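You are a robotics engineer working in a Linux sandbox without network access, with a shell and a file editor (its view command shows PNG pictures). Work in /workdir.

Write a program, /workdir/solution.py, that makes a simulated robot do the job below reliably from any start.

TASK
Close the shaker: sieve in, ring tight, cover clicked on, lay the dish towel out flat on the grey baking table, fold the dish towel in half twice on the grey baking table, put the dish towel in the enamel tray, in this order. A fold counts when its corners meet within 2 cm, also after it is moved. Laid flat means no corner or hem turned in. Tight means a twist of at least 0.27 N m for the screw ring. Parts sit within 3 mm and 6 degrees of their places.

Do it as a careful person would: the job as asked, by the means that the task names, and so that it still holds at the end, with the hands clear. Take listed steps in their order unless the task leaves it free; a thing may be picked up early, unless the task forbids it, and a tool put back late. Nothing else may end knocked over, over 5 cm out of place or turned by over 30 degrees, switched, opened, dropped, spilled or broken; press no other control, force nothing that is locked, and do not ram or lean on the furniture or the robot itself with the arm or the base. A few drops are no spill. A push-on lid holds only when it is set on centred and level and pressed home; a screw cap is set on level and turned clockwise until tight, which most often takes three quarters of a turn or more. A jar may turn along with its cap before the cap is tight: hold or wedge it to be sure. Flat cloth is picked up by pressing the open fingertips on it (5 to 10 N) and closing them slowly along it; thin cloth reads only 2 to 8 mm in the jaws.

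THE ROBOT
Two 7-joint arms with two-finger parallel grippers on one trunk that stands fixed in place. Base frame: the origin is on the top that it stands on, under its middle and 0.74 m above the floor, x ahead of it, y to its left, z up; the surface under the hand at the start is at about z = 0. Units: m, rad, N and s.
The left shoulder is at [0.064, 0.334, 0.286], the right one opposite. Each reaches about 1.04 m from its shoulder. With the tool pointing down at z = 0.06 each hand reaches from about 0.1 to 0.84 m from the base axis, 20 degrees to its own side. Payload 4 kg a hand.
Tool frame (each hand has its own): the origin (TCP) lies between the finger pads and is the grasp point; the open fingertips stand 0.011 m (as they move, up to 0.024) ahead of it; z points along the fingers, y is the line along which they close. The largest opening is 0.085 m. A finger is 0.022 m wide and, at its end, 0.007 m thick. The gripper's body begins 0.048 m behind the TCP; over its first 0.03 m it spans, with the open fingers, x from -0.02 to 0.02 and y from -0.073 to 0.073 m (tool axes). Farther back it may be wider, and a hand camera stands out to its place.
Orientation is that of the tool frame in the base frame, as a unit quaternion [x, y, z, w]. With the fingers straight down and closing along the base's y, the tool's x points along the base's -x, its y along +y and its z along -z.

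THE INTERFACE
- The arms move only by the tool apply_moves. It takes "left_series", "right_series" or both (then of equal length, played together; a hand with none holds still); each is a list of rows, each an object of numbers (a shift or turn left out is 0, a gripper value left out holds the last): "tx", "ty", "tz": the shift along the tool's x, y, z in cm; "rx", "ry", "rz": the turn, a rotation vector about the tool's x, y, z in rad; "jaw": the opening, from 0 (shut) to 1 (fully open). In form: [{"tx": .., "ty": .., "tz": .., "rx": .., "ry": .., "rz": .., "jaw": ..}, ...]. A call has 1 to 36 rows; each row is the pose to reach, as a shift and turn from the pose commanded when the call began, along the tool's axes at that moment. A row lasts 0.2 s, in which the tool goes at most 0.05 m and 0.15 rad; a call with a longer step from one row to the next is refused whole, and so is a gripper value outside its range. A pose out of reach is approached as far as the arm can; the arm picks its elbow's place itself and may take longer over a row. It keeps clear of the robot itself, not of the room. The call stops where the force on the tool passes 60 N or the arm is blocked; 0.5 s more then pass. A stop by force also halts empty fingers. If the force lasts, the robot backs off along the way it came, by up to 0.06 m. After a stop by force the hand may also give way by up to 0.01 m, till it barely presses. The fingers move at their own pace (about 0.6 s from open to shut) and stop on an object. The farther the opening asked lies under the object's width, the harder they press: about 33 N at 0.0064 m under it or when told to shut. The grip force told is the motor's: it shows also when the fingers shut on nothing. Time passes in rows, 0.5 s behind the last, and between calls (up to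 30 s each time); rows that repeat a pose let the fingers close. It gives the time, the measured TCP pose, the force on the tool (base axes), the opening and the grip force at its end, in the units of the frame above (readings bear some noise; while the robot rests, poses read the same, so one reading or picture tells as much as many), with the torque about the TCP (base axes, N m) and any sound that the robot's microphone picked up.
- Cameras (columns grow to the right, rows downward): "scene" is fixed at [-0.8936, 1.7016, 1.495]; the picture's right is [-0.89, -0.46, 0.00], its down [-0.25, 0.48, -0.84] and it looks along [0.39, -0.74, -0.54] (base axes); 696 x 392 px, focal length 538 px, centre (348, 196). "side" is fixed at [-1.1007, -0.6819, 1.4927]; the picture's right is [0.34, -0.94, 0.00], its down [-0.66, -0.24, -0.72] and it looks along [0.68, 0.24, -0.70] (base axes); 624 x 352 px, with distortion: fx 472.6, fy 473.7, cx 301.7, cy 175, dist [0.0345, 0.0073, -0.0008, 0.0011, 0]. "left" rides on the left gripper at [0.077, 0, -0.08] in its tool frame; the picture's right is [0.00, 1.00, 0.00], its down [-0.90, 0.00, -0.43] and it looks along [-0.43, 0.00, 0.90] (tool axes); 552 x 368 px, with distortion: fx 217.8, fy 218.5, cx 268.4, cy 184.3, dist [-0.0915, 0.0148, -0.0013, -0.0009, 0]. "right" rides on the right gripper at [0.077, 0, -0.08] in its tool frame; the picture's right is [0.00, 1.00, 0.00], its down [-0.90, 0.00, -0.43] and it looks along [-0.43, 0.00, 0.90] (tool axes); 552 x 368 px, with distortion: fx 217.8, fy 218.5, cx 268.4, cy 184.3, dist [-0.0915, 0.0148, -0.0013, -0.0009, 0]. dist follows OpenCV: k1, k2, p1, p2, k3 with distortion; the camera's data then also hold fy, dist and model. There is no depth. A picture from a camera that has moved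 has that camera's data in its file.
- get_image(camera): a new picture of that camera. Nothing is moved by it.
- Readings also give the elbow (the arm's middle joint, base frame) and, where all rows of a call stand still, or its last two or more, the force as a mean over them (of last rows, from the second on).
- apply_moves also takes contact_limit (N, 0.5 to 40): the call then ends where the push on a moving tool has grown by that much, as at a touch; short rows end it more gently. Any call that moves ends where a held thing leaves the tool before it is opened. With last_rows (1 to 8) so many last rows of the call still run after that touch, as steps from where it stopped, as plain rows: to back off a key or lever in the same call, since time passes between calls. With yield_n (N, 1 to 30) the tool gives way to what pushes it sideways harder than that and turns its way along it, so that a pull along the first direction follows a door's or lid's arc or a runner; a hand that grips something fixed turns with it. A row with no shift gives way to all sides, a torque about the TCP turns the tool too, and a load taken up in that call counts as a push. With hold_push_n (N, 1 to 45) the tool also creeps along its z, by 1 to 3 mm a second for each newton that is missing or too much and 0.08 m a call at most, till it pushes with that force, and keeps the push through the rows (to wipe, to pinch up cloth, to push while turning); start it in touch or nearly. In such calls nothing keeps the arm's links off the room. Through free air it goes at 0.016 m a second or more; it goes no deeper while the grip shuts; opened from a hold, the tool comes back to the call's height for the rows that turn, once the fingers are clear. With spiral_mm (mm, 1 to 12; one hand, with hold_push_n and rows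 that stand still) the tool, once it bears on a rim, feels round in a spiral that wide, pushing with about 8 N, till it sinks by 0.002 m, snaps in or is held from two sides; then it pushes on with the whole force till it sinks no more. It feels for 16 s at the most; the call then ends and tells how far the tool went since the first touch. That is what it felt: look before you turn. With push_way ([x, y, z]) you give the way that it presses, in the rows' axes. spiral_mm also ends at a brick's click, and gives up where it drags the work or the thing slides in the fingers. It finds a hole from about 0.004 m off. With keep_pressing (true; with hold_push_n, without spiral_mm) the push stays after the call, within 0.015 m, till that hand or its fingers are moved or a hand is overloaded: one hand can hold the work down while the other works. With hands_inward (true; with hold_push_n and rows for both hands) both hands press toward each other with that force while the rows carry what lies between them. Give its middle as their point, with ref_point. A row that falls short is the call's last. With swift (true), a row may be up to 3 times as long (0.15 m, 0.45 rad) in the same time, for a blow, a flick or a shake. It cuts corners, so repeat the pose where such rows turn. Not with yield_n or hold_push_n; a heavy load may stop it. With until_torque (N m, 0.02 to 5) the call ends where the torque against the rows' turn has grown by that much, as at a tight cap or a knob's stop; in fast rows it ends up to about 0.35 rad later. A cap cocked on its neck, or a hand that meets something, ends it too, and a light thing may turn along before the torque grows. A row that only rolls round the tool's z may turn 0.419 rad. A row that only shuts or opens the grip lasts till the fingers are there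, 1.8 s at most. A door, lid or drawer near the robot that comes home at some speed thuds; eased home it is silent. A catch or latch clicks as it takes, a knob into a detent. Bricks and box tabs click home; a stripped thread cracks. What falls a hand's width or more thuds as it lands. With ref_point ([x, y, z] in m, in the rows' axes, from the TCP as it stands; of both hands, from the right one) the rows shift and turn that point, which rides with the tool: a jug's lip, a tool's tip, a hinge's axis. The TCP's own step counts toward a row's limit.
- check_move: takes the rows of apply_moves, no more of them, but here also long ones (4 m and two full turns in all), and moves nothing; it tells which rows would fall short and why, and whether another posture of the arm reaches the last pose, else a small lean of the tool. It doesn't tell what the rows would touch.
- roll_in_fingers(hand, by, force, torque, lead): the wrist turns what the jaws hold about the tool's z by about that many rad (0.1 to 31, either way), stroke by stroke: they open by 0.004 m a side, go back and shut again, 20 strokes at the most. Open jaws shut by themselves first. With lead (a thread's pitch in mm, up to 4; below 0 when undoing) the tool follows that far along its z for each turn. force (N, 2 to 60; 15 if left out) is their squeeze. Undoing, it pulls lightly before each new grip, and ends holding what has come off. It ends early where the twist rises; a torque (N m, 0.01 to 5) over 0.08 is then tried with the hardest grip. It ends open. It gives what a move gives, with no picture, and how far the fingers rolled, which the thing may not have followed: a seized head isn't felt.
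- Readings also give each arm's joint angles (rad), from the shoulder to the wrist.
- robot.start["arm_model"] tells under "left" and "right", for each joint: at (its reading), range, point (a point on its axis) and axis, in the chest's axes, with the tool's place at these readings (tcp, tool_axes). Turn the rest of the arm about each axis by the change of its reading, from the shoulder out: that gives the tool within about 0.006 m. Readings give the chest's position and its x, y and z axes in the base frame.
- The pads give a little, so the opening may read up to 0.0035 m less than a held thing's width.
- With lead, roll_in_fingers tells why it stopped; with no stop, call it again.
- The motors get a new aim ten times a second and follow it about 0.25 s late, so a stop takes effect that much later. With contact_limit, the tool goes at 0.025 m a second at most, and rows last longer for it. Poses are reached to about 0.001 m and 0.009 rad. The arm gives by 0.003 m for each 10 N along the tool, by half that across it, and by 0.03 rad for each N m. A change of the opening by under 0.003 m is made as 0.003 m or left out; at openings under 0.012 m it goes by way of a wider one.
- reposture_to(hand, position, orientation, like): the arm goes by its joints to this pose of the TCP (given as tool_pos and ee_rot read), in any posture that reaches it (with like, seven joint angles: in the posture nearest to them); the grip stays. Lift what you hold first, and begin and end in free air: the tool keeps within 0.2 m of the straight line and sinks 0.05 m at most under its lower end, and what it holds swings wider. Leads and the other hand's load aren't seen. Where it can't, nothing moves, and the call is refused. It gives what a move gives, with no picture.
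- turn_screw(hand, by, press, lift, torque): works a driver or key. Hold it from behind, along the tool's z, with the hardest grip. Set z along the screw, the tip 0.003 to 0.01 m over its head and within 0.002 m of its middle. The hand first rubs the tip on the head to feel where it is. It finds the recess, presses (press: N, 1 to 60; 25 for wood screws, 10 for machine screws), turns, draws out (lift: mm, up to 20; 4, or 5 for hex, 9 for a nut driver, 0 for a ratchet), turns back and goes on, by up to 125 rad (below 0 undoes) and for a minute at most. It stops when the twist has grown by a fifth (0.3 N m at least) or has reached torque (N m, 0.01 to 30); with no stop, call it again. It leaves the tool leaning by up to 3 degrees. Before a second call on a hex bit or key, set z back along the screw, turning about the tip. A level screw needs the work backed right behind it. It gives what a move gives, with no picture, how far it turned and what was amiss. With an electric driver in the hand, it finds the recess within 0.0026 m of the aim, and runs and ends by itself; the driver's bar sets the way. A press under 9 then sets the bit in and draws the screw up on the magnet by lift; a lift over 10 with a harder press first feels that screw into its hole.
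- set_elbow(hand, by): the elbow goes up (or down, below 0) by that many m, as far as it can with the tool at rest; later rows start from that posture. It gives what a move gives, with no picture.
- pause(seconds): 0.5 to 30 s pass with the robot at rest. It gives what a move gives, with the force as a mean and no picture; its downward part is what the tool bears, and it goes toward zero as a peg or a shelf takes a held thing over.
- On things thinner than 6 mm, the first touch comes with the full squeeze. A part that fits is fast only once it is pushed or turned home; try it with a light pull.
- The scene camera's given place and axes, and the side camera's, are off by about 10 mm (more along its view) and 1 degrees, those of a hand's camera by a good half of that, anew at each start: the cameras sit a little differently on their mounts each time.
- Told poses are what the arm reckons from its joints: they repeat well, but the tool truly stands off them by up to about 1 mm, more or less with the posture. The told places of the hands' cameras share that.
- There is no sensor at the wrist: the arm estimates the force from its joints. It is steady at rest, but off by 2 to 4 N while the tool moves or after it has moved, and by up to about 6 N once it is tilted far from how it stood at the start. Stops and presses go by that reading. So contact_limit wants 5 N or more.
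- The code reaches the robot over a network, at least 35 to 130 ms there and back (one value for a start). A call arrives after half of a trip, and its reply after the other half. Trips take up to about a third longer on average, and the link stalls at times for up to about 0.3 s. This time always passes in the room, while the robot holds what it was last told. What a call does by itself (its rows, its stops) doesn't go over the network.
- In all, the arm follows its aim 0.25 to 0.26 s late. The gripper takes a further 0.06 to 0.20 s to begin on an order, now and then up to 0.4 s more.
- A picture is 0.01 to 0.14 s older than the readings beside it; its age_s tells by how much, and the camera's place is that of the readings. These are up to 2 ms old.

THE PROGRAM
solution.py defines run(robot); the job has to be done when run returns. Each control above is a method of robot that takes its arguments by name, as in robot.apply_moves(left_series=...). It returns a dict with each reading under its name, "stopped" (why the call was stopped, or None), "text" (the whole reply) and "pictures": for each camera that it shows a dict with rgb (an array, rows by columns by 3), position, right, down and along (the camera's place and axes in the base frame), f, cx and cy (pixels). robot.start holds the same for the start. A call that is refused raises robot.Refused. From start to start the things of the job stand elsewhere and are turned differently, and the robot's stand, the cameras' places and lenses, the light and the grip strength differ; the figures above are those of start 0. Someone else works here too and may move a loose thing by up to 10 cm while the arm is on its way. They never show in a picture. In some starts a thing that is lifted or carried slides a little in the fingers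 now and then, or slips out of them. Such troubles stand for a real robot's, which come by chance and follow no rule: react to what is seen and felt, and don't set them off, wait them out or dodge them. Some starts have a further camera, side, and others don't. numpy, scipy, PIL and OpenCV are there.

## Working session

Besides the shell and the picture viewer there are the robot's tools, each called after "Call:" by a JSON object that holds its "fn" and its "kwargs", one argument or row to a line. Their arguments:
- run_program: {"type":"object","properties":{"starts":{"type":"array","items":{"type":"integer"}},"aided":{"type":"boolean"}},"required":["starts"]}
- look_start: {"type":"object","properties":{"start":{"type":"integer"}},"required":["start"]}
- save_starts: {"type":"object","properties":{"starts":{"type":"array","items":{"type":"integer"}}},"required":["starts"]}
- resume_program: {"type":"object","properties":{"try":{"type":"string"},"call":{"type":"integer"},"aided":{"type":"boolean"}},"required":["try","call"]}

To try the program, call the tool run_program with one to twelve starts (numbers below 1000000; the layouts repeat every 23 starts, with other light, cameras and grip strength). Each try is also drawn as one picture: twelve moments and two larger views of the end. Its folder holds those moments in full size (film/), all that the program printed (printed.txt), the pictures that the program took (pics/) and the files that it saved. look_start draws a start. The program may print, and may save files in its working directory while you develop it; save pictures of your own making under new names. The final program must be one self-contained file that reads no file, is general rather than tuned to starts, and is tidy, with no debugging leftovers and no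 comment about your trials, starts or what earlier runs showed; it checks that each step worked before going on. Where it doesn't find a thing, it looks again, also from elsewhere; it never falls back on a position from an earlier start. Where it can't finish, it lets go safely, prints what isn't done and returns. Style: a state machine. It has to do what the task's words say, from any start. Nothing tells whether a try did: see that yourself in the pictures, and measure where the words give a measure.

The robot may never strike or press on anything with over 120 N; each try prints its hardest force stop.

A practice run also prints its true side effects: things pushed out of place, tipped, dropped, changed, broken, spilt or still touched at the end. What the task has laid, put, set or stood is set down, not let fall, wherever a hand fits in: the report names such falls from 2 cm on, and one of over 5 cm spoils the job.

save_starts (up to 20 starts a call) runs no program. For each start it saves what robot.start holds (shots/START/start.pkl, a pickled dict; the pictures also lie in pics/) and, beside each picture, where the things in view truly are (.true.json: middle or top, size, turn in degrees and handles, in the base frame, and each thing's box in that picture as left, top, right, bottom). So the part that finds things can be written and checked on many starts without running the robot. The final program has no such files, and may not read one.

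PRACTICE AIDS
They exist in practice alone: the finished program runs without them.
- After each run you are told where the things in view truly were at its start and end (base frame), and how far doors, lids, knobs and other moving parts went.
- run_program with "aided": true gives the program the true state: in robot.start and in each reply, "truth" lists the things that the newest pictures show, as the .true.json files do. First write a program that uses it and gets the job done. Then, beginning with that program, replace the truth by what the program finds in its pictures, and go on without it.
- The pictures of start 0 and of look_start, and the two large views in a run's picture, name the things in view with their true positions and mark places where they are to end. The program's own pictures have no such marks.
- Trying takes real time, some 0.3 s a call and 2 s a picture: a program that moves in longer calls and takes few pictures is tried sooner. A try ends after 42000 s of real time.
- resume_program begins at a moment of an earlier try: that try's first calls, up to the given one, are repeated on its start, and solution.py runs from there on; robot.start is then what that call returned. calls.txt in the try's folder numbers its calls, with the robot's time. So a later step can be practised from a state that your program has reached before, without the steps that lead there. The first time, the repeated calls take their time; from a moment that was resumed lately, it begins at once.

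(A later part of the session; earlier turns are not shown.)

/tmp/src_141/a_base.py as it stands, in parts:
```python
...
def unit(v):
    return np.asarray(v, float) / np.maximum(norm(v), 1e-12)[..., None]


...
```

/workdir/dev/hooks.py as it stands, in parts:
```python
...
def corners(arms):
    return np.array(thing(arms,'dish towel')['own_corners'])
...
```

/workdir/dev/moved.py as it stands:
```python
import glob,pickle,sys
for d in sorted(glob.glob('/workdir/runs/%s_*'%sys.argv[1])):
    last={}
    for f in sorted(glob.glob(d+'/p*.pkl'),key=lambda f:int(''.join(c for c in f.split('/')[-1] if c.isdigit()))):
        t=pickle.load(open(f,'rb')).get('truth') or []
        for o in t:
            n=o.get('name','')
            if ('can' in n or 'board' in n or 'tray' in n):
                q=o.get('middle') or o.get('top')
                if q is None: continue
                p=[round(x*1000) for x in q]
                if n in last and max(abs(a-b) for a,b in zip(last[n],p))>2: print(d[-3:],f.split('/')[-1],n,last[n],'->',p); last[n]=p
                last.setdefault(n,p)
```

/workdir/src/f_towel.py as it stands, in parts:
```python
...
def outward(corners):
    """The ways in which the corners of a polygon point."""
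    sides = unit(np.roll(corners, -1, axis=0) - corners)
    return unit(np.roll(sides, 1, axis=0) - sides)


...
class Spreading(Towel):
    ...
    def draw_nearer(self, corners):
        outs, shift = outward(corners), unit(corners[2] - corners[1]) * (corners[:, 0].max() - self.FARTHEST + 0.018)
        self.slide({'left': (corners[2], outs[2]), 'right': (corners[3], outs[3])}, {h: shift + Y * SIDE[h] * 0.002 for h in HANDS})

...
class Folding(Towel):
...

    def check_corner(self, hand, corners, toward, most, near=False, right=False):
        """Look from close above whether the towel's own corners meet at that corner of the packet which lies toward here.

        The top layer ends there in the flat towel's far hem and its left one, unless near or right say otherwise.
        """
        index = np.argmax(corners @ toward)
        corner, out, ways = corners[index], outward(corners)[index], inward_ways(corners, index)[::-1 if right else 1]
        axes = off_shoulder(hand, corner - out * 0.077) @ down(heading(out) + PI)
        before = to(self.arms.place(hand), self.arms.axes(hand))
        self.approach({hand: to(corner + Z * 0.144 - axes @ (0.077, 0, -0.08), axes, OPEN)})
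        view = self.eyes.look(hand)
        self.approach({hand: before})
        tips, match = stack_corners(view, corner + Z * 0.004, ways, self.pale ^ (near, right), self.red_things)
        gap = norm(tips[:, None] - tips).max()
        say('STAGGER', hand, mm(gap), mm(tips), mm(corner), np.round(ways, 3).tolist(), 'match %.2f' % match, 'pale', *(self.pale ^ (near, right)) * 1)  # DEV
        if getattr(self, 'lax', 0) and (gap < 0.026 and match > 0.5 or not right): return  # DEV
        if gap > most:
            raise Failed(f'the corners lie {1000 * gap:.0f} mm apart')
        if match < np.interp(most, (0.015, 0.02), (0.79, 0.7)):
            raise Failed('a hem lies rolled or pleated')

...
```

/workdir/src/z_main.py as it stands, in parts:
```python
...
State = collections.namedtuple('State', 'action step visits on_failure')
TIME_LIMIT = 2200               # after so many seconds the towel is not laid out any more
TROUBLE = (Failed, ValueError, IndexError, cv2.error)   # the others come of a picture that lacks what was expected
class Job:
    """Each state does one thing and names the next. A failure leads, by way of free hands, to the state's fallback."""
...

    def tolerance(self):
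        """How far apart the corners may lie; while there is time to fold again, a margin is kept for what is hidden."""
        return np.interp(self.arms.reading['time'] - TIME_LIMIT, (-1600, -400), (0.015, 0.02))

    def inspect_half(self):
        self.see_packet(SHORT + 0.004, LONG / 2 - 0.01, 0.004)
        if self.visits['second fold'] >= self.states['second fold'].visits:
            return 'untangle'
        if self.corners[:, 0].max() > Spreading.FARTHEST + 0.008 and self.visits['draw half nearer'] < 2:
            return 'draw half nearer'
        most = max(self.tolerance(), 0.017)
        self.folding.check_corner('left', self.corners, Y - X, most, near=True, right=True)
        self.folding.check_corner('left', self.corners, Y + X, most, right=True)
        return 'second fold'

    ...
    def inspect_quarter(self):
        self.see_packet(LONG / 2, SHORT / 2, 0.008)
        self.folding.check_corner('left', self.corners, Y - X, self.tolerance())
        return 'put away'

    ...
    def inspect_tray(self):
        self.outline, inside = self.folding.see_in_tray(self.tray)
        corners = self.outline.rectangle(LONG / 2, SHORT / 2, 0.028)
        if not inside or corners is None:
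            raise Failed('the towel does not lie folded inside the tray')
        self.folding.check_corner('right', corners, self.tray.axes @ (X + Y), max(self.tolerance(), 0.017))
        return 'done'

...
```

```bash
cd /workdir; sed -i "s/q=o.get('middle') or o.get('top')/q=o.get('centre')/" dev/moved.py; timeout 100 python3 dev/moved.py 143;  timeout 100 python3 dev/moved.py 141; timeout 100 python3 dev/moved.py 140; ls runs/143_start207/p1[3-6]*.pkl | tr '\n' ' '; awk '/^1(3[0-9]|4[0-9]|5[0-9]|6[0-2]) |STATE/' runs/143_start207/log.txt | awk '/^13[0-9]/{f=1} f{print} /^162/{exit}' | cut -c1-170
```

```text
207 p162l.pkl shaker can [195, 125, 55] -> [198, 119, 55]
207 p162l.pkl small drying board [135, 160, 6] -> [137, 154, 6]
205 p198l.pkl shaker can [195, 125, 55] -> [191, 127, 55]
205 p198l.pkl small drying board [135, 160, 6] -> [129, 161, 6]
205 p341l.pkl shaker can [191, 127, 55] -> [186, 129, 55]
205 p341l.pkl small drying board [129, 161, 6] -> [124, 161, 6]
205 p351l.pkl shaker can [186, 129, 55] -> [183, 133, 55]
205 p351l.pkl small drying board [124, 161, 6] -> [119, 163, 6]
runs/143_start207/p131r.pkl runs/143_start207/p134l.pkl runs/143_start207/p135r.pkl runs/143_start207/p137l.pkl runs/143_start207/p138r.pkl runs/143_start207/p145l.pkl runs/143_start207/p147l.pkl runs/143_start207/p154l.pkl runs/143_start207/p156l.pkl runs/143_start207/p162l.pkl runs/143_start207/p164l.pkl runs/143_start207/p166l.pkl runs/143_start207/p167r.pkl 130 apply t=242.1(1) r [0.6453, -0.2789, 0.0652] F[-1.2, -0.3, 0.9] w0.0597 g0
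131 pic p131r
132 apply t=243.1(0) l [0.6001, 0.2017, 0.0652] F[1.7, 0.1, 0.6] w0.0604 g0 r [0.6003, -0.2788, 0.0655] F[0.9, -0.8, -0.3] w0.0597 g0
133 apply t=246.8(2) l [0.3958, 0.1094, 0.0639] F[1.0, 0.5, 0.0] w0.0604 g0 r [0.4024, -0.1992, 0.0647] F[2.3, -2.0, -0.7] w0.0597 g0
134 pic p134l
135 pic p135r
136 apply t=248.7(1) l [0.3119, 0.1881, 0.0648] F[1.3, -0.1, 0.7] w0.0604 g0 r [0.3208, -0.2832, 0.0641] F[0.7, -0.3, -0.9] w0.0597 g0
137 pic p137l
138 pic p138r
139 apply t=250.3(1) l [0.312, 0.1878, 0.0265] F[0.4, 0.2, 0.8] w0.0551 g0
140 apply t=251.9(3) l [0.3125, 0.187, 0.0267] F[0.3, -0.4, 0.7] w0.0017 g43
141 apply t=257.3(16) l [0.3157, 0.1838, 0.0383] F[1.7, -1.6, 0.9] w0.0017 g42
142 apply t=258.7(3) l [0.3158, 0.1843, 0.0383] F[1.9, -1.1, 1.2] w0.0347 g0
143 apply t=259.9(0) l [0.3149, 0.1841, 0.0983] F[0.2, 0.9, 0.6] w0.0347 g0
144 apply t=261.5(1) l [0.3976, 0.1082, 0.0627] F[-0.4, 1.4, -0.1] w0.0607 g0
145 pic p145l
146 apply t=263.3(1) l [0.3105, 0.1883, 0.0646] F[0.8, -0.8, 0.5] w0.0607 g0
147 pic p147l
148 apply t=264.4(0) l [0.3624, 0.1412, 0.0728] F[0.2, 1.4, 0.8] w0.0000 g34
149 apply t=265.2(1) l [0.362, 0.1406, 0.0286] F[-0.2, 0.2, 1.6] w0.0000 g34
150 apply t=267.4(5) l [0.3121, 0.1883, 0.0279] F[1.4, -0.7, 2.2] w0.0000 g34
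151 apply t=268.4(3) l [0.3113, 0.188, 0.0253] F[0.9, 1.1, 6.7] w0.0000 g34
152 apply t=269.4(3) l [0.3113, 0.188, 0.0712] F[0.7, 0.4, -1.3] w0.0000 g34
153 apply t=271.0(1) l [0.3964, 0.108, 0.0639] F[-0.3, 1.3, 0.5] w0.0604 g0
154 pic p154l
155 apply t=272.8(1) l [0.3106, 0.1882, 0.0644] F[0.2, -1.2, 0.1] w0.0604 g0
156 pic p156l
157 apply t=274.0(2) l [0.2871, 0.2105, 0.0291] F[3.3, -1.6, 3.0] w0.0551 g0
158 apply t=276.4(11) l [0.2855, 0.2104, 0.0283] F[-0.4, 0.0, 0.5] w0.0000 g34
159 apply t=277.8(4) l [0.2848, 0.2105, 0.0281] F[0.1, 0.1, 0.4] w0.0347 g0
160 apply t=278.9(2) l [0.2852, 0.21, 0.0879] F[0.4, 0.0, -1.3] w0.0347 g0
161 apply t=280.7(1) l [0.3965, 0.1083, 0.0632] F[-0.4, 1.2, 1.0] w0.0601 g0
162 pic p162l
```

```bash
cd /workdir; sed -n 1,37p dev/hooks.py; sed -n 51,80p dev/hooks.py | cut -c1-200; cat dev/build.py; grep -n "DEV" src/b_view.py src/c_parts.py | cut -c1-220; ls runs/143_start207/pics | head -5; ls runs/143_start207/pics | wc -l; df -h /workdir | tail -1; du -sh runs/143_start207
```

```text
def keep(arms, camera, picture, cam=None, tag=''):
    name='p%03d%s'%(arms.calls,camera[0])
    d=dict(picture); d['last']={k:v for k,v in arms.reading.items() if k not in('pictures','arm_model')}; d['truth']=arms.truth; d['cam']=camera
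    if cam: d['mount']=cam.mount.copy(); d['grey']=cam.grey
    pickle.dump(d,open(name+'.pkl','wb'))
    cv2.imwrite(name+tag+'.png',picture['rgb'][:,:,::-1])
    if not tag: say(arms.calls,'pic',name)
def thing(arms,name):
    if not isinstance(name,str): name={'can':'shaker can','sieve':'sieve top','ring':'screw ring','cover':'dust cover'}[name.name]
    t=next((t for t in arms.truth or [] if t['name']==name),None)
    return t and {k:v for k,v in t.items() if k in('centre','tilt','own_corners','lies_open','yaw')}
    
def corners(arms):
    return np.array(thing(arms,'dish towel')['own_corners'])
def gaps(arms,tag):
    t=thing(arms,'dish towel')
    if not t: return say('GAPS',tag,'unseen')
    c=np.array(t['own_corners']); D=lambda i,j:int(1000*norm(c[i]-c[j]))
    say('GAPS',tag,' '.join('(%d %d %d)'%tuple(np.round(p*1000)) for p in c),'01:%d 32:%d 03:%d 12:%d 02:%d 13:%d'%(D(0,1),D(3,2),D(0,3),D(1,2),D(0,2),D(1,3)),t.get('lies_open'))
def snap(eyes,tag,hands=HANDS):
    for h in hands:
        p=eyes.arms.call('get_image',camera=h)['pictures'][h]; keep(eyes.arms,h,p,eyes.cameras.get(h),tag)
    gaps(eyes.arms,tag)
def lowest(arms):
    t=thing(arms,'dish towel')
    if not t: return 'unseen'
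    c=np.array(t['own_corners']); return 'true', int(c[:,2].argmin()), c[c[:,2].argmin()].tolist()
def draw(arms,o):
    p=o.plan; im=cv2.applyColorMap(np.clip((p.dye+0.2)*200,0,255).astype(np.uint8),cv2.COLORMAP_TURBO)
    for q,tr in zip(((o.points-p.origin)*1000).astype(int),o.true): im[q[0],q[1]]=255*tr
    t=thing(arms,'dish towel')
    for i,c in enumerate(t['own_corners'] if t else []):
        q=((np.array(c)-p.origin)*1000).astype(int); cv2.circle(im,(int(q[1]),int(q[0])),2,(255,0,255),-1)
    for tip in o.tips():
        q=((tip.place-p.origin)*1000).astype(int); r=(q+tip.out*30).astype(int); cv2.line(im,(int(q[1]),int(q[0])),(int(r[1]),int(r[0])),(255,255,255) if tip.angle<1.9 else (0,0,0),2)
    cv2.imwrite('p%03dmap.png'%arms.calls,im[::-1,::-1]); gaps(arms,'survey')
def start_no(): return int(os.getcwd().split('start')[-1]) if 'start' in os.getcwd() else 0
def restore(robot,run):
    import glob
    job=Job(robot); arms,eyes=job.arms,job.eyes
    for h in HANDS:
        d=pickle.load(open(sorted(glob.glob('/workdir/runs/%s/p*%s.pkl'%(run,h[0])))[-1],'rb'))
        eyes.cameras[h].mount,eyes.cameras[h].grey=d['mount'],d['grey']
    job.spreading,job.folding=[k(arms,eyes,Board(vec(0.135,0.16,0,0.122,0.1)),[RING.solid(vec(0.196,0.125,0.087),Z)]) for k in (Spreading,Folding)]
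    arms.posts.append((vec(0.195,0.125,0.114),0.0305))
    return job
def nearest_corner(arms,corner,out):
    t=thing(arms,'dish towel')
    if not t: return None
    c=np.array(t['own_corners']); i=int(norm(c-corner).argmin()); return 'c%d'%i, 'd', mm((corner-c[i])@out), 'z', mm(c[i,2])
import sys,glob,re
"usage: build.py [final] [test.py]"
parts=[open(f).read() for f in sorted(glob.glob('/workdir/src/[a-z]_*.py'))]
src=''.join(parts)
args=sys.argv[1:]
if 'final' in args:
    src=''.join(l for l in src.splitlines(True) if not l.rstrip().endswith('# DEV'))
    src=re.sub(r'\n{4,}','\n\n\n',src).rstrip()+'\n'
else:
    src+='\n'+open('/workdir/dev/hooks.py').read()
    for a in args: src+='\n'+open(a).read()
open('/workdir/solution.py','w').write(src)
compile(src,'solution.py','exec')
src/b_view.py:154:        keep(self.arms, hand, picture, self.cameras[hand])  # DEV
src/c_parts.py:66:    say('calibrate', values, share)  # DEV
src/c_parts.py:186:        say('search', part.name, base, axis, 'score %.2f share %.2f' % (scores[best], share))  # DEV
000_left.json
000_left.png
000_right.json
000_right.png
000_scene.json
268
/dev/vda        252G   18G   64G  22% /
152M	runs/143_start207
```

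```bash
cd /workdir; cp -r src /tmp/src_143; python3 - <<'EOF'
import re
p='src/f_towel.py'; s=open(p).read()
a='''        outs, shift = outward(corners), unit(corners[2] - corners[1]) * (corners[:, 0].max() - self.FARTHEST + 0.018)
'''
b='''        excess, room = corners[:, 0].max() - self.FARTHEST, corners[:, 0].min() - self.NEAR
        outs, shift = outward(corners), unit(corners[2] - corners[1]) * np.clip((excess + room) / 2, excess + 0.004, excess + 0.018)
'''
assert a in s; s=s.replace(a,b)
a=s[s.index('    def check_corner('):s.index('        index = np.argmax(corners @ toward)')]
b='''    def check_corner(self, hand, corners, toward, most, least, near=False, right=False):
        """Look from close above whether the towel's own corners meet at that corner of the packet which lies toward here.

        They may lie `most` apart, and the top layer's checks have to match a smooth towel's by `least`.
        That layer ends there in the flat towel's far hem and its left one, unless near or right say otherwise.
        """
'''
s=s.replace(a,b)
a="        if match < np.interp(most, (0.015, 0.02), (0.79, 0.7)):\n"
assert a in s; s=s.replace(a,"        if match < least:\n")
open(p,'w').write(s)
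p='src/z_main.py'; s=open(p).read()
a=s[s.index('    def tolerance(self):'):s.index('    def inspect_half(self):')]
b='''    def limits(self, gap, match):
        """Limits for a corner check; these keep a margin for what is hidden, till the time to fold again runs out."""
        left = TIME_LIMIT - self.arms.reading['time']
        return [np.interp(left, (300, 1100), values) for values in ((0.02, gap), (0.7, match))]

'''
s=s.replace(a,b)
a='''        most = max(self.tolerance(), 0.017)
        self.folding.check_corner('left', self.corners, Y - X, most, near=True, right=True)
        self.folding.check_corner('left', self.corners, Y + X, most, right=True)
'''
b='''        self.folding.check_corner('left', self.corners, Y - X, *self.limits(0.017, 0.79), near=True, right=True)
        self.folding.check_corner('left', self.corners, Y + X, *self.limits(0.017, 0.79), right=True)
'''
assert a in s; s=s.replace(a,b)
s=s.replace("Y - X, self.tolerance())","Y - X, *self.limits(0.015, 0.79))")
s=s.replace("max(self.tolerance(), 0.017))","*self.limits(0.015, 0.89))")
s=s.replace("TIME_LIMIT = 2200 ","TIME_LIMIT = 6000 ")
assert 'tolerance' not in s
open(p,'w').write(s)
EOF
cat > dev/t.py <<'EOF'
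def run(robot):
    job = Job(robot)
    if robot.start.get('truth'): job.until = 1000
    job.run()
EOF
python3 dev/build.py final; python3 dev/lint.py | tail -8; cd /tmp/dry && timeout 300 python3 /workdir/dev/dry3.py 2>&1 | tail -12 | cut -c1-200; cd /workdir; python3 dev/build.py dev/t.py; python3 dev/lint.py | tail -8
```

```text
unused: []
inspect corners [0.6768962  0.6664163  0.32355753 0.34226391]
inspect half [False False] [array([0.38 , 0.211, 0.052]), array([0.667, 0.202, 0.058])]
inspect corners [0.68563334 0.68025444 0.34400001 0.34480649]
the left hand would come too near something
inspect half [False False] [array([0.373, 0.21 , 0.052]), array([0.658, 0.202, 0.059])]
inspect corners [0.67497085 0.66112373 0.31897461 0.33714478]
inspect half [False False] [array([0.383, 0.213, 0.052]), array([0.667, 0.202, 0.058])]
Traceback (most recent call last):
  File "/workdir/dev/dry3.py", line 12, in <module>
    try: job.folding.check_corner('left',c,t,0.015,**k)
         ~~~~~~~~~~~~~~~~~~~~~~~~^^^^^^^^^^^^^^^^^^^^^^
TypeError: Folding.check_corner() missing 1 required positional argument: 'least'
CALL 2210 cv2.line(im, (int(q[1]), int(q[0])), (int(r[1]), int(r[0])), (255, 255, 255) if tip.angle < 1.9 else (0, 0, 0)
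unused: ['lowest', 'peek', 'restore', 'setup']
```

```bash
cd /workdir; sed -i "s/c,t,0.015,\*\*k/c,t,0.015,0.79,**k/" dev/dry3.py; cat dev/dry3.py | cut -c1-220; python3 dev/build.py final; cd /tmp/dry && timeout 300 python3 /workdir/dev/dry3.py 2>&1 | tail -14 | cut -c1-160; cd /workdir; python3 - <<'EOF'
import numpy as np
g={}
exec(open('/workdir/solution.py').read(),g)
class A: reading={'time':0}
j=g['Job'].__new__(g['Job']); j.arms=A
for t in (0,5000,5300,5700,6100):
    A.reading['time']=t; print(t,j.limits(0.015,0.89))
EOF
python3 dev/build.py dev/t.py
```

```text
exec(open('/workdir/dev/dry2.py').read().split("for d,n in")[0])
for d,n in (('119_start211',108),('119_start209',209),('119_start205',104)):
    job=new(); o=outline(d,n); job.spreading.survey=job.folding.survey=lambda:o; print(job.inspect(),job.corners[:,0]); job.draw_nearer(); job.square_up()
    try: job.crease()
    except Failed as e: print(e)
    print(job.first_fold(),job.folding.pale,[job.folding.tip(h).round(3) for h in HANDS])
for far in (0.61,0.65,0.662,0.666):
  try:
    job=new(); c=np.array([[far,-.055,0],[far-.002,0.19,0],[far-.342,0.195,0],[far-.337,-.05,0]]); job.folding.pale=np.array([True,False])
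    job.spreading.approach(job.folding.OVER_PACKET)
    for t,k in ((Y-X,dict(near=True,right=True)),(Y+X,dict(right=True))):
        try: job.folding.check_corner('left',c,t,0.015,0.79,**k)
        except Failed as e: print('check',e)
    job.folding.second_fold(c); print([job.folding.tip(h).round(3) for h in HANDS])
    class T: centre=vec(0.18,-0.64,0); axes=turned(Z*0.49); HALF=Tray.HALF; beyond=Tray.beyond
    far-=0.17; job.spreading.approach(job.folding.OVER_PACKET); job.folding.put_away(np.array([[far,-.055,0],[far-.005,0.19,0],[far-.172,0.195,0],[far-.168,-.05,0]]),T()); print(job.folding.tip('right').round(3))
  except Failed as e: print(far,e)

job=new(); job.corners=np.array([[.335,-.03,0],[.672,-.03,0],[.672,.21,0],[.335,.21,0]]); print(job.draw_half_nearer(),job.folding.tip('left').round(3))
for x,y in ((0.3,0.205),(0.29,0.19),(0.285,0.17),(0.31,0.22),(0.275,0.2)):
  for way in (1,-1):
    job=new(); job.arms.posts.append((vec(0.195,0.125,0.114),0.0305))
    c=np.array([[x+.337,y-.49,0],[x+.337,y,0],[x,y,0],[x,y-.49,0]]); tips=[Tip(a,b,PI/2) for a,b in zip(c,outward(c))]
    random.choice=lambda l:0.0035
    try: job.spreading.spread(tips[2:] if way>0 else tips[:2],c.mean(axis=0)); print(x,y,way,np.round(job.spreading.last_held,3).tolist())
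    except Failed as e: print(x,y,way,e)
    try:
        key=corner_keys({'left':(c[2],outward(c)[2])}); job.spreading.approach(key(0.125,0.04,width=0.06)); job.arms.leave(key(0.008,0.04,width=0.06)); job.spreading.bend_back({'left':(c[2],outward(c)[2])},{'left':1}); j
    except Failed as e: print('smooth',e)
check the corners lie 38 mm apart
[array([0.371, 0.218, 0.055]), array([0.37 , 0.047, 0.055])]
[ 0.128 -0.731  0.076]
inspect half [0.361 0.09  0.053]
0.3 0.205 1 [[0.625, 0.217, 0.013], [0.625, -0.297, 0.013]]
0.3 0.205 -1 [[0.33, 0.217, 0.013], [0.33, -0.297, 0.013]]
0.29 0.19 1 [[0.625, 0.217, 0.013], [0.625, -0.297, 0.013]]
0.29 0.19 -1 [[0.33, 0.217, 0.013], [0.33, -0.297, 0.013]]
0.285 0.17 1 [[0.625, 0.217, 0.013], [0.625, -0.297, 0.013]]
0.285 0.17 -1 [[0.33, 0.217, 0.013], [0.33, -0.297, 0.013]]
0.31 0.22 1 [[0.625, 0.217, 0.013], [0.625, -0.297, 0.013]]
0.31 0.22 -1 [[0.33, 0.217, 0.013], [0.33, -0.297, 0.013]]
0.275 0.2 1 [[0.625, 0.217, 0.013], [0.625, -0.297, 0.013]]
0.275 0.2 -1 [[0.33, 0.217, 0.013], [0.33, -0.297, 0.013]]
0 [np.float64(0.015), np.float64(0.89)]
5000 [np.float64(0.015625), np.float64(0.86625)]
5300 [np.float64(0.0175), np.float64(0.7949999999999999)]
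5700 [np.float64(0.02), np.float64(0.7)]
6100 [np.float64(0.02), np.float64(0.7)]
```

Call:
{"fn": "run_program", "kwargs": {
  "starts": [420,421,422,423,424,425,426,427,428,429,430,431],
  "aided": true
}}

```text
start 420: the program ran to its end; ended at 545 s after 319 calls; force stops 0; side effects: none; picture: runs/145_start420/film.png
truly, at the start (base frame, m): sieve top middle [0.216, 0.207, 0.022], turned -63.0 degrees; screw ring middle [0.049, 0.214, 0.02], turned 28.0 degrees; dust cover middle [0.107, 0.112, 0.019], turned 44.0 degrees; dish towel middle [0.157, -0.206, 0.027], its own corners [[0.221, -0.309, 0.001], [0.12, -0.196, 0.001], [0.02, -0.173, 0.002], [0.231, -0.275, 0.044]], 15% lying open; grey baking table top [0.33, -0.23, 0.0], turned 90.0 degrees; towel tray top [0.133, -0.656, 0.004], turned -70.0 degrees; enamel tray middle [0.133, -0.656, 0.014], turned -70.0 degrees
truly, at the end (base frame, m): sieve top middle [0.193, 0.124, 0.1], turned 149.0 degrees; screw ring middle [0.193, 0.124, 0.094], turned 156.0 degrees; dust cover middle [0.193, 0.124, 0.108], turned 14.0 degrees; dish towel middle [0.153, -0.663, 0.007], its own corners [[0.236, -0.547, 0.007], [0.237, -0.549, 0.005], [0.247, -0.556, 0.015], [0.245, -0.547, 0.012]], 26% lying open; grey baking table top [0.33, -0.23, 0.0], turned 90.0 degrees; towel tray top [0.133, -0.656, 0.004], turned -70.0 degrees; enamel tray middle [0.133, -0.656, 0.014], turned -70.0 degrees; shaker can middle [0.193, 0.124, 0.055], turned -103.0 degrees
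truly, parts that move: pink mailer left inner wall turns from 90 (shut) to 0 (open) degrees: 0 at the start, 0 to 0 on the way, 0 at the end; pink mailer left front ear turns from 90 (shut) to 0 (open) degrees: -0 at the start, -0 to -0 on the way, -0 at the end; pink mailer front wall turns from 90 (shut) to 0 (open) degrees: 0 at the start, 0 to 0 on the way, 0 at the end; pink mailer right outer wall turns from 90 (shut) to 0 (open) degrees: -0 at the start, -0 to -0 on the way, -0 at the end; pink mailer right inner wall turns from 90 (shut) to 0 (open) degrees: 0 at the start, 0 to 0 on the way, 0 at the end; pink mailer back wall turns from 90 (shut) to 0 (open) degrees: -0 at the start, -0 to -0 on the way, -0 at the end; pink mailer left outer wall turns from 90 (shut) to 0 (open) degrees: 0 at the start, 0 to 0 on the way, 0 at the end; pink mailer lid turns from 90 (shut) to 0 (open) degrees: -0 at the start, -0 to -0 on the way, -0 at the end
Done: sieve in, ring tight, cover clicked on, towel laid flat, first fold, second fold, towel in the tray

start 421: the program ran to its end; ended at 1001 s after 656 calls; force stops 0; side effects: none; picture: runs/145_start421/film.png
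truly, at the start (base frame, m): sieve top middle [0.193, 0.221, 0.022], turned -117.0 degrees; screw ring middle [0.101, 0.219, 0.02], turned -133.0 degrees; dust cover middle [0.08, 0.115, 0.019], turned -90.0 degrees; dish towel middle [0.235, -0.193, 0.026], its own corners [[0.314, -0.284, 0.001], [0.196, -0.189, 0.001], [0.096, -0.183, 0.001], [0.328, -0.225, 0.034]], 16% lying open; grey baking table top [0.33, -0.23, 0.0], turned 90.0 degrees; towel tray top [0.185, -0.639, 0.004], turned -97.0 degrees
truly, at the end (base frame, m): sieve top middle [0.201, 0.123, 0.1], turned 77.0 degrees; screw ring middle [0.201, 0.123, 0.094], turned -6.0 degrees; dust cover middle [0.201, 0.123, 0.108], turned -121.0 degrees; dish towel middle [0.48, -0.033, 0.002], its own corners [[0.314, -0.277, 0.009], [0.313, 0.206, 0.006], [0.639, 0.216, 0.001], [0.653, -0.268, 0.008]], 98% lying open; grey baking table top [0.33, -0.23, 0.0], turned 90.0 degrees; towel tray top [0.185, -0.639, 0.004], turned -97.0 degrees; shaker can middle [0.201, 0.123, 0.055], turned -103.0 degrees; small drying board middle [0.135, 0.16, 0.006], turned -90.0 degrees
truly, parts that move: pink mailer left inner wall turns from 90 (shut) to 0 (open) degrees: 0 at the start, 0 to 0 on the way, 0 at the end; pink mailer left outer wall turns from 90 (shut) to 0 (open) degrees: 0 at the start, 0 to 0 on the way, 0 at the end; pink mailer left front ear turns from 90 (shut) to 0 (open) degrees: -0 at the start, -0 to -0 on the way, -0 at the end; pink mailer back wall turns from 90 (shut) to 0 (open) degrees: -0 at the start, -0 to -0 on the way, -0 at the end; pink mailer right outer wall turns from 90 (shut) to 0 (open) degrees: -0 at the start, -0 to -0 on the way, -0 at the end; pink mailer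 right back ear turns from 90 (shut) to 0 (open) degrees: 0 at the start, 0 to 0 on the way, 0 at the end; pink mailer front wall turns from 90 (shut) to 0 (open) degrees: 0 at the start, 0 to 0 on the way, 0 at the end; pink mailer right front ear turns from 90 (shut) to 0 (open) degrees: -0 at the start, -0 to -0 on the way, -0 at the end
inspect quarter, at 682 s: the corners do not meet

start 422: the program ran to its end; ended at 237 s after 149 calls; force stops 0; side effects: none; picture: runs/145_start422/film.png
truly, at the start (base frame, m): sieve top middle [0.006, 0.217, 0.018], turned 163.0 degrees; screw ring middle [0.096, 0.196, 0.02], turned 16.0 degrees; dust cover middle [0.118, 0.056, 0.017], turned -78.0 degrees; dish towel middle [0.173, -0.23, 0.026], its own corners [[0.254, -0.334, 0.001], [0.147, -0.233, 0.001], [0.03, -0.201, 0.027], [0.237, -0.292, 0.055]], 20% lying open; grey baking table top [0.33, -0.23, 0.0], turned 90.0 degrees; towel tray top [0.125, -0.642, 0.004], turned -79.0 degrees
truly, at the end (base frame, m): sieve top middle [0.193, 0.128, 0.1], turned 121.0 degrees; screw ring middle [0.194, 0.127, 0.094], turned 150.0 degrees; dust cover middle [0.115, 0.219, 0.019], turned -168.0 degrees; dish towel middle [0.173, -0.23, 0.026], its own corners [[0.254, -0.334, 0.001], [0.147, -0.233, 0.001], [0.03, -0.201, 0.027], [0.237, -0.292, 0.055]], 20% lying open; grey baking table top [0.33, -0.23, 0.0], turned 90.0 degrees; towel tray top [0.125, -0.642, 0.004], turned -79.0 degrees; shaker can middle [0.194, 0.127, 0.055], turned -103.0 degrees; small drying board middle [0.133, 0.162, 0.006], turned -90.0 degrees
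truly, parts that move: pink mailer left front ear turns from 90 (shut) to 0 (open) degrees: -0 at the start, -0 to -0 on the way, -0 at the end
cover, at 216 s: a pose was out of reach
letting go: a pose was out of reach
letting go: a pose was out of reach
letting go: a pose was out of reach
cover, at 219 s: a pose was out of reach
letting go: a pose was out of reach
letting go: a pose was out of reach
letting go: a pose was out of reach
cover, at 222 s: a pose was out of reach
letting go: a pose was out of reach
letting go: a pose was out of reach
letting go: a pose was out of reach
cover, at 225 s: a pose was out of reach
letting go: a pose was out of reach
letting go: a pose was out of reach
letting go: a pose was out of reach
cover, at 229 s: a pose was out of reach
letting go: a pose was out of reach
letting go: a pose was out of reach
letting go: a pose was out of reach
cover, at 232 s: a pose was out of reach
letting go: a pose was out of reach
letting go: a pose was out of reach
letting go: a pose was out of reach
cover, at 235 s: a pose was out of reach
letting go: a pose was out of reach
letting go: a pose was out of reach
letting go: a pose was out of reach
Not done: cover clicked on, towel laid flat, first fold, second fold, towel in the tray

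start 423: the program ran to its end; ended at 1012 s after 656 calls; force stops 0; side effects: none; picture: runs/145_start423/film.png
truly, at the start (base frame, m): sieve top middle [0.241, 0.228, 0.022], turned 9.0 degrees; screw ring middle [0.009, 0.194, 0.018], turned 60.0 degrees; dust cover middle [0.08, 0.115, 0.019], turned -90.0 degrees; dish towel middle [0.192, -0.187, 0.032], its own corners [[0.292, -0.253, 0.001], [0.152, -0.182, 0.001], [0.053, -0.187, 0.001], [0.255, -0.223, 0.039]], 14% lying open; grey baking table top [0.33, -0.23, 0.0], turned 90.0 degrees; towel tray top [0.171, -0.652, 0.004], turned -71.0 degrees; enamel tray middle [0.171, -0.652, 0.014], turned -71.0 degrees
truly, at the end (base frame, m): sieve top middle [0.196, 0.123, 0.101], turned -59.0 degrees; screw ring middle [0.196, 0.123, 0.094], turned 117.0 degrees; dust cover middle [0.196, 0.123, 0.108], turned -121.0 degrees; dish towel middle [0.473, -0.029, 0.001], its own corners [[0.293, 0.198, 0.007], [0.321, -0.269, 0.012], [0.653, -0.266, 0.004], [0.619, 0.211, 0.014]], 99% lying open; grey baking table top [0.33, -0.23, 0.0], turned 90.0 degrees; shaker can middle [0.196, 0.123, 0.055], turned -98.0 degrees; small drying board middle [0.135, 0.16, 0.006], turned -90.0 degrees; enamel tray middle [0.171, -0.652, 0.014], turned -71.0 degrees
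truly, parts that move: pink mailer left inner wall turns from 90 (shut) to 0 (open) degrees: 0 at the start, 0 to 0 on the way, 0 at the end; pink mailer left front ear turns from 90 (shut) to 0 (open) degrees: -0 at the start, -0 to -0 on the way, -0 at the end; pink mailer left outer wall turns from 90 (shut) to 0 (open) degrees: 0 at the start, 0 to 0 on the way, 0 at the end; pink mailer front wall turns from 90 (shut) to 0 (open) degrees: 0 at the start, 0 to 0 on the way, 0 at the end; pink mailer back wall turns from 90 (shut) to 0 (open) degrees: -0 at the start, -0 to -0 on the way, -0 at the end; pink mailer right outer wall turns from 90 (shut) to 0 (open) degrees: -0 at the start, -0 to -0 on the way, -0 at the end; pink mailer left back ear turns from 90 (shut) to 0 (open) degrees: 0 at the start, 0 to 0 on the way, 0 at the end; pink mailer right back ear turns from 90 (shut) to 0 (open) degrees: 0 at the start, 0 to 0 on the way, 0 at the end
inspect tray, at 638 s: the corners lie 17 mm apart
spread, at 777 s: the right fingers did not get the right layers (0.0 mm)

start 424: the program ran to its end; ended at 1010 s after 573 calls; force stops 0; side effects: none; picture: runs/145_start424/film.png
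truly, at the start (base frame, m): sieve top middle [0.222, 0.224, 0.022], turned 30.0 degrees; screw ring middle [0.019, 0.167, 0.02], turned -67.0 degrees; dust cover middle [0.111, 0.092, 0.019], turned 30.0 degrees; dish towel middle [0.215, -0.18, 0.029], its own corners [[0.274, -0.283, 0.001], [0.179, -0.166, 0.001], [0.077, -0.135, 0.001], [0.304, -0.244, 0.036]], 16% lying open; grey baking table top [0.33, -0.23, 0.0], turned 90.0 degrees; towel tray top [0.129, -0.595, 0.004], turned -89.0 degrees; enamel tray middle [0.129, -0.595, 0.014], turned -89.0 degrees
truly, at the end (base frame, m): sieve top middle [0.197, 0.122, 0.1], turned -101.0 degrees; screw ring middle [0.197, 0.122, 0.094], turned 54.0 degrees; dust cover middle [0.197, 0.122, 0.108], turned 0.0 degrees; dish towel middle [0.56, -0.039, 0.006], its own corners [[0.672, -0.257, 0.001], [0.649, 0.153, 0.028], [0.426, 0.035, 0.002], [0.518, -0.242, 0.001]], 60% lying open; towel tray top [0.129, -0.595, 0.004], turned -89.0 degrees; shaker can middle [0.197, 0.122, 0.055], turned -102.0 degrees
truly, parts that move: pink mailer front wall turns from 90 (shut) to 0 (open) degrees: 0 at the start, 0 to 0 on the way, 0 at the end
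spread, at 344 s: the right fingers did not get the right layers (8.1 mm)
inspect quarter, at 572 s: a hem lies rolled or pleated
spread, at 955 s: a pose was out of reach

start 425: the program ran to its end; ended at 325 s after 272 calls; force stops 0; side effects: shaker can tipped; picture: runs/145_start425/film.png
truly, at the start (base frame, m): sieve top middle [0.218, 0.235, 0.022], turned -178.0 degrees; screw ring middle [0.005, 0.157, 0.017], turned 34.0 degrees; dust cover middle [0.103, 0.096, 0.019], turned 86.0 degrees; dish towel middle [0.235, -0.176, 0.029], its own corners [[0.303, -0.28, 0.001], [0.201, -0.161, 0.001], [0.111, -0.14, 0.001], [0.3, -0.235, 0.033]], 15% lying open; grey baking table top [0.33, -0.23, 0.0], turned 90.0 degrees; towel tray top [0.138, -0.6, 0.004], turned -111.0 degrees
truly, at the end (base frame, m): sieve top middle [0.349, 0.019, 0.026], turned -146.0 degrees; screw ring middle [0.005, 0.157, 0.017], turned 35.0 degrees; dust cover middle [0.103, 0.096, 0.019], turned 86.0 degrees; dish towel middle [0.235, -0.176, 0.029], its own corners [[0.303, -0.28, 0.001], [0.201, -0.161, 0.001], [0.111, -0.14, 0.001], [0.3, -0.235, 0.033]], 15% lying open; towel tray top [0.138, -0.6, 0.004], turned -111.0 degrees; shaker can middle [0.322, 0.059, 0.028], turned -149.0 degrees; small drying board middle [0.135, 0.16, 0.006], turned -90.0 degrees
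sieve, at 80 s: the sieve does not go on
letting go: the can was not found
letting go: the can was not found
letting go: the can was not found
sieve, at 171 s: stopped in row 5 (right hand): the held thing left the tool; the commanded pose is now the measured one
sieve, at 194 s: the can was not found
sieve, at 222 s: the can was not found
sieve, at 253 s: the can was not found
sieve, at 281 s: reposture_to was refused: it found no way there; nothing moved
sieve, at 317 s: the can was not found
Not done: sieve in, ring tight, cover clicked on, towel laid flat, first fold, second fold, towel in the tray

start 426: the program ran to its end; ended at 747 s after 479 calls; force stops 0; side effects: none; picture: runs/145_start426/film.png
truly, at the start (base frame, m): sieve top middle [0.224, 0.229, 0.022], turned 156.0 degrees; screw ring middle [0.1, 0.175, 0.02], turned -76.0 degrees; dish towel middle [0.217, -0.214, 0.024], its own corners [[0.298, -0.321, 0.001], [0.182, -0.218, 0.001], [0.099, -0.218, 0.01], [0.297, -0.241, 0.032]], 18% lying open; grey baking table top [0.33, -0.23, 0.0], turned 90.0 degrees; towel tray top [0.125, -0.637, 0.004], turned -85.0 degrees
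truly, at the end (base frame, m): sieve top middle [0.196, 0.125, 0.1], turned 76.0 degrees; screw ring middle [0.196, 0.124, 0.094], turned 71.0 degrees; dust cover middle [0.196, 0.124, 0.108], turned 22.0 degrees; dish towel middle [0.127, -0.649, 0.007], its own corners [[0.237, -0.553, 0.007], [0.24, -0.56, 0.007], [0.229, -0.561, 0.012], [0.237, -0.552, 0.012]], 26% lying open; grey baking table top [0.33, -0.23, 0.0], turned 90.0 degrees; towel tray top [0.125, -0.637, 0.004], turned -85.0 degrees; enamel tray middle [0.125, -0.637, 0.014], turned -85.0 degrees; shaker can middle [0.196, 0.124, 0.055], turned -102.0 degrees
truly, parts that move: pink mailer left front ear turns from 90 (shut) to 0 (open) degrees: -0 at the start, -0 to -0 on the way, -0 at the end; pink mailer left outer wall turns from 90 (shut) to 0 (open) degrees: 0 at the start, 0 to 0 on the way, 0 at the end; pink mailer right outer wall turns from 90 (shut) to 0 (open) degrees: -0 at the start, -0 to -0 on the way, -0 at the end; pink mailer right front ear turns from 90 (shut) to 0 (open) degrees: -0 at the start, -0 to -0 on the way, -0 at the end; pink mailer front wall turns from 90 (shut) to 0 (open) degrees: 0 at the start, 0 to 0 on the way, 0 at the end; pink mailer right inner wall turns from 90 (shut) to 0 (open) degrees: 0 at the start, 0 to 0 on the way, 0 at the end; pink mailer back wall turns from 90 (shut) to 0 (open) degrees: -0 at the start, -0 to -0 on the way, -0 at the end; pink mailer lid turns from 90 (shut) to 0 (open) degrees: -0 at the start, -0 to -0 on the way, -0 at the end
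Done: sieve in, ring tight, cover clicked on, towel laid flat, first fold, second fold, towel in the tray

start 427: the program ran to its end; ended at 607 s after 361 calls; force stops 0; side effects: none; picture: runs/145_start427/film.png
truly, at the start (base frame, m): sieve top middle [0.141, 0.271, 0.017], turned 0.0 degrees; screw ring middle [0.011, 0.184, 0.019], turned -29.0 degrees; dust cover middle [0.114, 0.098, 0.019], turned 15.0 degrees; dish towel middle [0.21, -0.257, 0.029], its own corners [[0.297, -0.342, 0.001], [0.182, -0.25, 0.001], [0.075, -0.234, 0.001], [0.28, -0.319, 0.028]], 15% lying open; grey baking table top [0.33, -0.23, 0.0], turned 90.0 degrees; towel tray top [0.177, -0.62, 0.004], turned -79.0 degrees; enamel tray middle [0.177, -0.62, 0.014], turned -79.0 degrees; shaker can middle [0.195, 0.125, 0.055], turned -90.0 degrees
truly, at the end (base frame, m): sieve top middle [0.193, 0.125, 0.101], turned -116.0 degrees; screw ring middle [0.193, 0.125, 0.094], turned 39.0 degrees; dust cover middle [0.193, 0.125, 0.109], turned -15.0 degrees; dish towel middle [0.18, -0.624, 0.008], its own corners [[0.275, -0.518, 0.014], [0.282, -0.528, 0.016], [0.281, -0.519, 0.005], [0.278, -0.519, 0.013]], 25% lying open; grey baking table top [0.33, -0.23, 0.0], turned 90.0 degrees; towel tray top [0.177, -0.62, 0.004], turned -79.0 degrees; enamel tray middle [0.177, -0.62, 0.014], turned -79.0 degrees; shaker can middle [0.193, 0.125, 0.055], turned -99.0 degrees
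truly, parts that move: pink mailer left inner wall turns from 90 (shut) to 0 (open) degrees: 0 at the start, 0 to 0 on the way, 0 at the end; pink mailer left front ear turns from 90 (shut) to 0 (open) degrees: -0 at the start, -0 to -0 on the way, -0 at the end; pink mailer right outer wall turns from 90 (shut) to 0 (open) degrees: -0 at the start, -0 to -0 on the way, -0 at the end; pink mailer right front ear turns from 90 (shut) to 0 (open) degrees: -0 at the start, -0 to -0 on the way, -0 at the end; pink mailer right back ear turns from 90 (shut) to 0 (open) degrees: 0 at the start, 0 to 0 on the way, 0 at the end; pink mailer right inner wall turns from 90 (shut) to 0 (open) degrees: 0 at the start, 0 to 0 on the way, 0 at the end; pink mailer front wall turns from 90 (shut) to 0 (open) degrees: 0 at the start, 0 to 0 on the way, 0 at the end; pink mailer back wall turns from 90 (shut) to 0 (open) degrees: -0 at the start, -0 to -0 on the way, -0 at the end
Done: sieve in, ring tight, cover clicked on, towel laid flat, first fold, second fold, towel in the tray

start 428: the program ran to its end; ended at 1007 s after 621 calls; force stops 0; side effects: none; picture: runs/145_start428/film.png
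truly, at the start (base frame, m): sieve top middle [0.19, 0.212, 0.022], turned -90.0 degrees; screw ring middle [0.004, 0.161, 0.016], turned -64.0 degrees; dust cover middle [0.109, 0.119, 0.019], turned -86.0 degrees; dish towel middle [0.195, -0.155, 0.029], its own corners [[0.267, -0.262, 0.001], [0.159, -0.15, 0.001], [0.08, -0.134, 0.004], [0.257, -0.211, 0.052]], 16% lying open; grey baking table top [0.33, -0.23, 0.0], turned 90.0 degrees; towel tray top [0.105, -0.662, 0.004], turned -93.0 degrees; shaker can middle [0.195, 0.125, 0.055], turned -90.0 degrees
truly, at the end (base frame, m): sieve top middle [0.195, 0.125, 0.1], turned 106.0 degrees; screw ring middle [0.196, 0.125, 0.094], turned -37.0 degrees; dust cover middle [0.196, 0.125, 0.109], turned -116.0 degrees; dish towel middle [0.56, -0.073, 0.007], its own corners [[0.654, 0.209, 0.009], [0.396, -0.158, 0.007], [0.54, -0.278, 0.003], [0.465, 0.0, 0.001]], 45% lying open; grey baking table top [0.33, -0.23, 0.0], turned 90.0 degrees; towel tray top [0.105, -0.662, 0.004], turned -93.0 degrees; shaker can middle [0.196, 0.125, 0.055], turned -102.0 degrees
truly, parts that move: pink mailer left inner wall turns from 90 (shut) to 0 (open) degrees: 0 at the start, 0 to 0 on the way, 0 at the end; pink mailer left front ear turns from 90 (shut) to 0 (open) degrees: -0 at the start, -0 to -0 on the way, -0 at the end; pink mailer front wall turns from 90 (shut) to 0 (open) degrees: 0 at the start, 0 to 0 on the way, 0 at the end; pink mailer left outer wall turns from 90 (shut) to 0 (open) degrees: 0 at the start, 0 to 0 on the way, 0 at the end; pink mailer left back ear turns from 90 (shut) to 0 (open) degrees: 0 at the start, 0 to 0 on the way, 0 at the end; pink mailer right inner wall turns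 from 90 (shut) to 0 (open) degrees: 0 at the start, 0 to 0 on the way, 0 at the end; pink mailer right outer wall turns from 90 (shut) to 0 (open) degrees: -0 at the start, -0 to -0 on the way, -0 at the end; pink mailer lid turns from 90 (shut) to 0 (open) degrees: -0 at the start, -0 to -0 on the way, -0 at the end
ring, at 94 s: the ring is not where it lay
crease, at 477 s: the towel's edge is not in view
inspect half, at 614 s: the corners lie 28 mm apart
inspect half, at 930 s: the corners lie 27 mm apart

start 429: the program ran to its end; ended at 1036 s after 643 calls; force stops 0; side effects: none; picture: runs/145_start429/film.png
truly, at the start (base frame, m): sieve top middle [0.228, 0.206, 0.022], turned -36.0 degrees; screw ring middle [0.033, 0.193, 0.02], turned 97.0 degrees; dust cover middle [0.122, 0.12, 0.019], turned 79.0 degrees; dish towel middle [0.218, -0.209, 0.027], its own corners [[0.302, -0.312, 0.001], [0.182, -0.199, 0.001], [0.099, -0.188, 0.001], [0.271, -0.249, 0.039]], 16% lying open; grey baking table top [0.33, -0.23, 0.0], turned 90.0 degrees; towel tray top [0.149, -0.6, 0.004], turned -98.0 degrees
truly, at the end (base frame, m): sieve top middle [0.196, 0.128, 0.101], turned 175.0 degrees; screw ring middle [0.196, 0.128, 0.094], turned -131.0 degrees; dust cover middle [0.196, 0.128, 0.108], turned 77.0 degrees; dish towel middle [0.494, -0.063, 0.001], its own corners [[0.327, -0.305, 0.001], [0.32, 0.181, 0.008], [0.66, 0.185, 0.006], [0.653, -0.29, 0.02]], 99% lying open; grey baking table top [0.33, -0.23, 0.0], turned 90.0 degrees; towel tray top [0.149, -0.6, 0.004], turned -98.0 degrees; shaker can middle [0.196, 0.128, 0.055], turned -103.0 degrees; small drying board middle [0.135, 0.16, 0.006], turned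 -90.0 degrees; enamel tray middle [0.149, -0.6, 0.014], turned -98.0 degrees; pink mailer middle [0.315, -0.21, -0.356], turned -90.0 degrees; pink mailer right outer wall middle [0.315, -0.355, -0.356], turned to -0.0 degrees (shut 90.0, open 0.0); pink mailer back wall middle [0.418, -0.21, -0.356], turned to -0.0 degrees (shut 90.0, open 0.0); pink mailer right front ear middle [0.213, -0.345, -0.356], turned to -0.0 degrees (shut 90.0, open 0.0); pink mailer front wall middle [0.212, -0.21, -0.356], turned to 0.0 degrees (shut 90.0, open 0.0); pink mailer right inner wall middle [0.315, -0.434, -0.356], turned to 0.0 degrees (shut 90.0, open 0.0)
truly, parts that move: pink mailer left inner wall turns from 90 (shut) to 0 (open) degrees: 0 at the start, 0 to 0 on the way, 0 at the end; pink mailer left front ear turns from 90 (shut) to 0 (open) degrees: -0 at the start, -0 to -0 on the way, -0 at the end; pink mailer right outer wall turns from 90 (shut) to 0 (open) degrees: -0 at the start, -0 to -0 on the way, -0 at the end; pink mailer right front ear turns from 90 (shut) to 0 (open) degrees: -0 at the start, -0 to -0 on the way, -0 at the end; pink mailer front wall turns from 90 (shut) to 0 (open) degrees: 0 at the start, 0 to 0 on the way, 0 at the end; pink mailer right inner wall turns from 90 (shut) to 0 (open) degrees: 0 at the start, 0 to 0 on the way, 0 at the end; pink mailer back wall turns from 90 (shut) to 0 (open) degrees: -0 at the start, -0 to -0 on the way, -0 at the end; pink mailer left outer wall turns from 90 (shut) to 0 (open) degrees: 0 at the start, 0 to 0 on the way, 0 at the end

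start 430: the program ran to its end; ended at 1006 s after 636 calls; force stops 0; side effects: none; picture: runs/145_start430/film.png
truly, at the start (base frame, m): sieve top middle [0.13, 0.218, 0.022], turned 110.0 degrees; screw ring middle [0.012, 0.205, 0.019], turned -106.0 degrees; dust cover middle [0.262, 0.214, 0.016], turned 16.0 degrees; dish towel middle [0.158, -0.199, 0.024], its own corners [[0.228, -0.318, 0.001], [0.122, -0.196, 0.001], [0.014, -0.17, 0.001], [0.248, -0.248, 0.044]], 18% lying open; grey baking table top [0.33, -0.23, 0.0], turned 90.0 degrees; towel tray top [0.158, -0.66, 0.004], turned -68.0 degrees
truly, at the end (base frame, m): sieve top middle [0.198, 0.125, 0.1], turned 84.0 degrees; screw ring middle [0.198, 0.125, 0.094], turned -52.0 degrees; dust cover middle [0.198, 0.125, 0.108], turned 72.0 degrees; dish towel middle [0.484, 0.089, 0.002], its own corners [[0.654, 0.208, 0.006], [0.653, 0.204, 0.004], [0.312, 0.203, 0.005], [0.32, 0.203, 0.02]], 50% lying open; grey baking table top [0.33, -0.23, 0.0], turned 90.0 degrees; towel tray top [0.158, -0.66, 0.004], turned -68.0 degrees; shaker can middle [0.198, 0.125, 0.055], turned -87.0 degrees
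ring, at 84 s: the ring is not where it lay
inspect half, at 533 s: the corners lie 28 mm apart
inspect half, at 1005 s: the corners lie 19 mm apart

start 431: the program ran to its end; ended at 1045 s after 633 calls; force stops 0; side effects: none; picture: runs/145_start431/film.png
truly, at the start (base frame, m): sieve top middle [0.241, 0.22, 0.022], turned 167.0 degrees; screw ring middle [0.113, 0.213, 0.02], turned -166.0 degrees; dust cover middle [0.096, 0.129, 0.019], turned 103.0 degrees; dish towel middle [0.151, -0.221, 0.029], its own corners [[0.255, -0.288, 0.001], [0.116, -0.236, 0.001], [0.011, -0.237, 0.001], [0.252, -0.252, 0.048]], 16% lying open; grey baking table top [0.33, -0.23, 0.0], turned 90.0 degrees; towel tray top [0.177, -0.661, 0.004], turned -65.0 degrees; enamel tray middle [0.177, -0.661, 0.014], turned -65.0 degrees
truly, at the end (base frame, m): sieve top middle [0.196, 0.122, 0.1], turned 106.0 degrees; screw ring middle [0.196, 0.122, 0.094], turned -21.0 degrees; dust cover middle [0.196, 0.122, 0.108], turned 73.0 degrees; dish towel middle [0.511, 0.008, 0.001], its own corners [[0.348, 0.254, 0.011], [0.342, -0.228, 0.013], [0.679, -0.244, 0.003], [0.666, 0.236, 0.001]], 100% lying open; grey baking table top [0.33, -0.23, 0.0], turned 90.0 degrees; towel tray top [0.177, -0.661, 0.004], turned -65.0 degrees; shaker can middle [0.196, 0.122, 0.055], turned -89.0 degrees; small drying board middle [0.135, 0.16, 0.006], turned -90.0 degrees; enamel tray middle [0.177, -0.661, 0.014], turned -65.0 degrees; pink mailer middle [0.315, -0.21, -0.356], turned -90.0 degrees; pink mailer right outer wall middle [0.315, -0.355, -0.356], turned to -0.0 degrees (shut 90.0, open 0.0); pink mailer back wall middle [0.418, -0.21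, -0.356], turned to -0.0 degrees (shut 90.0, open 0.0); pink mailer front wall middle [0.212, -0.21, -0.356], turned to 0.0 degrees (shut 90.0, open 0.0); pink mailer right inner wall middle [0.315, -0.434, -0.356], turned to 0.0 degrees (shut 90.0, open 0.0)
truly, parts that move: pink mailer left inner wall turns from 90 (shut) to 0 (open) degrees: 0 at the start, 0 to 0 on the way, 0 at the end; pink mailer left outer wall turns from 90 (shut) to 0 (open) degrees: 0 at the start, 0 to 0 on the way, 0 at the end; pink mailer front wall turns from 90 (shut) to 0 (open) degrees: 0 at the start, 0 to 0 on the way, 0 at the end; pink mailer right outer wall turns from 90 (shut) to 0 (open) degrees: -0 at the start, -0 to -0 on the way, -0 at the end; pink mailer back wall turns from 90 (shut) to 0 (open) degrees: -0 at the start, -0 to -0 on the way, -0 at the end; pink mailer right inner wall turns from 90 (shut) to 0 (open) degrees: 0 at the start, 0 to 0 on the way, 0 at the end; pink mailer left back ear turns from 90 (shut) to 0 (open) degrees: 0 at the start, 0 to 0 on the way, 0 at the end; pink mailer right lid wing turns from 90 (shut) to 0 (open) degrees: 0 at the start, 0 to 0 on the way, 0 at the end
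inspect tray, at 845 s: the corners lie 20 mm apart
```

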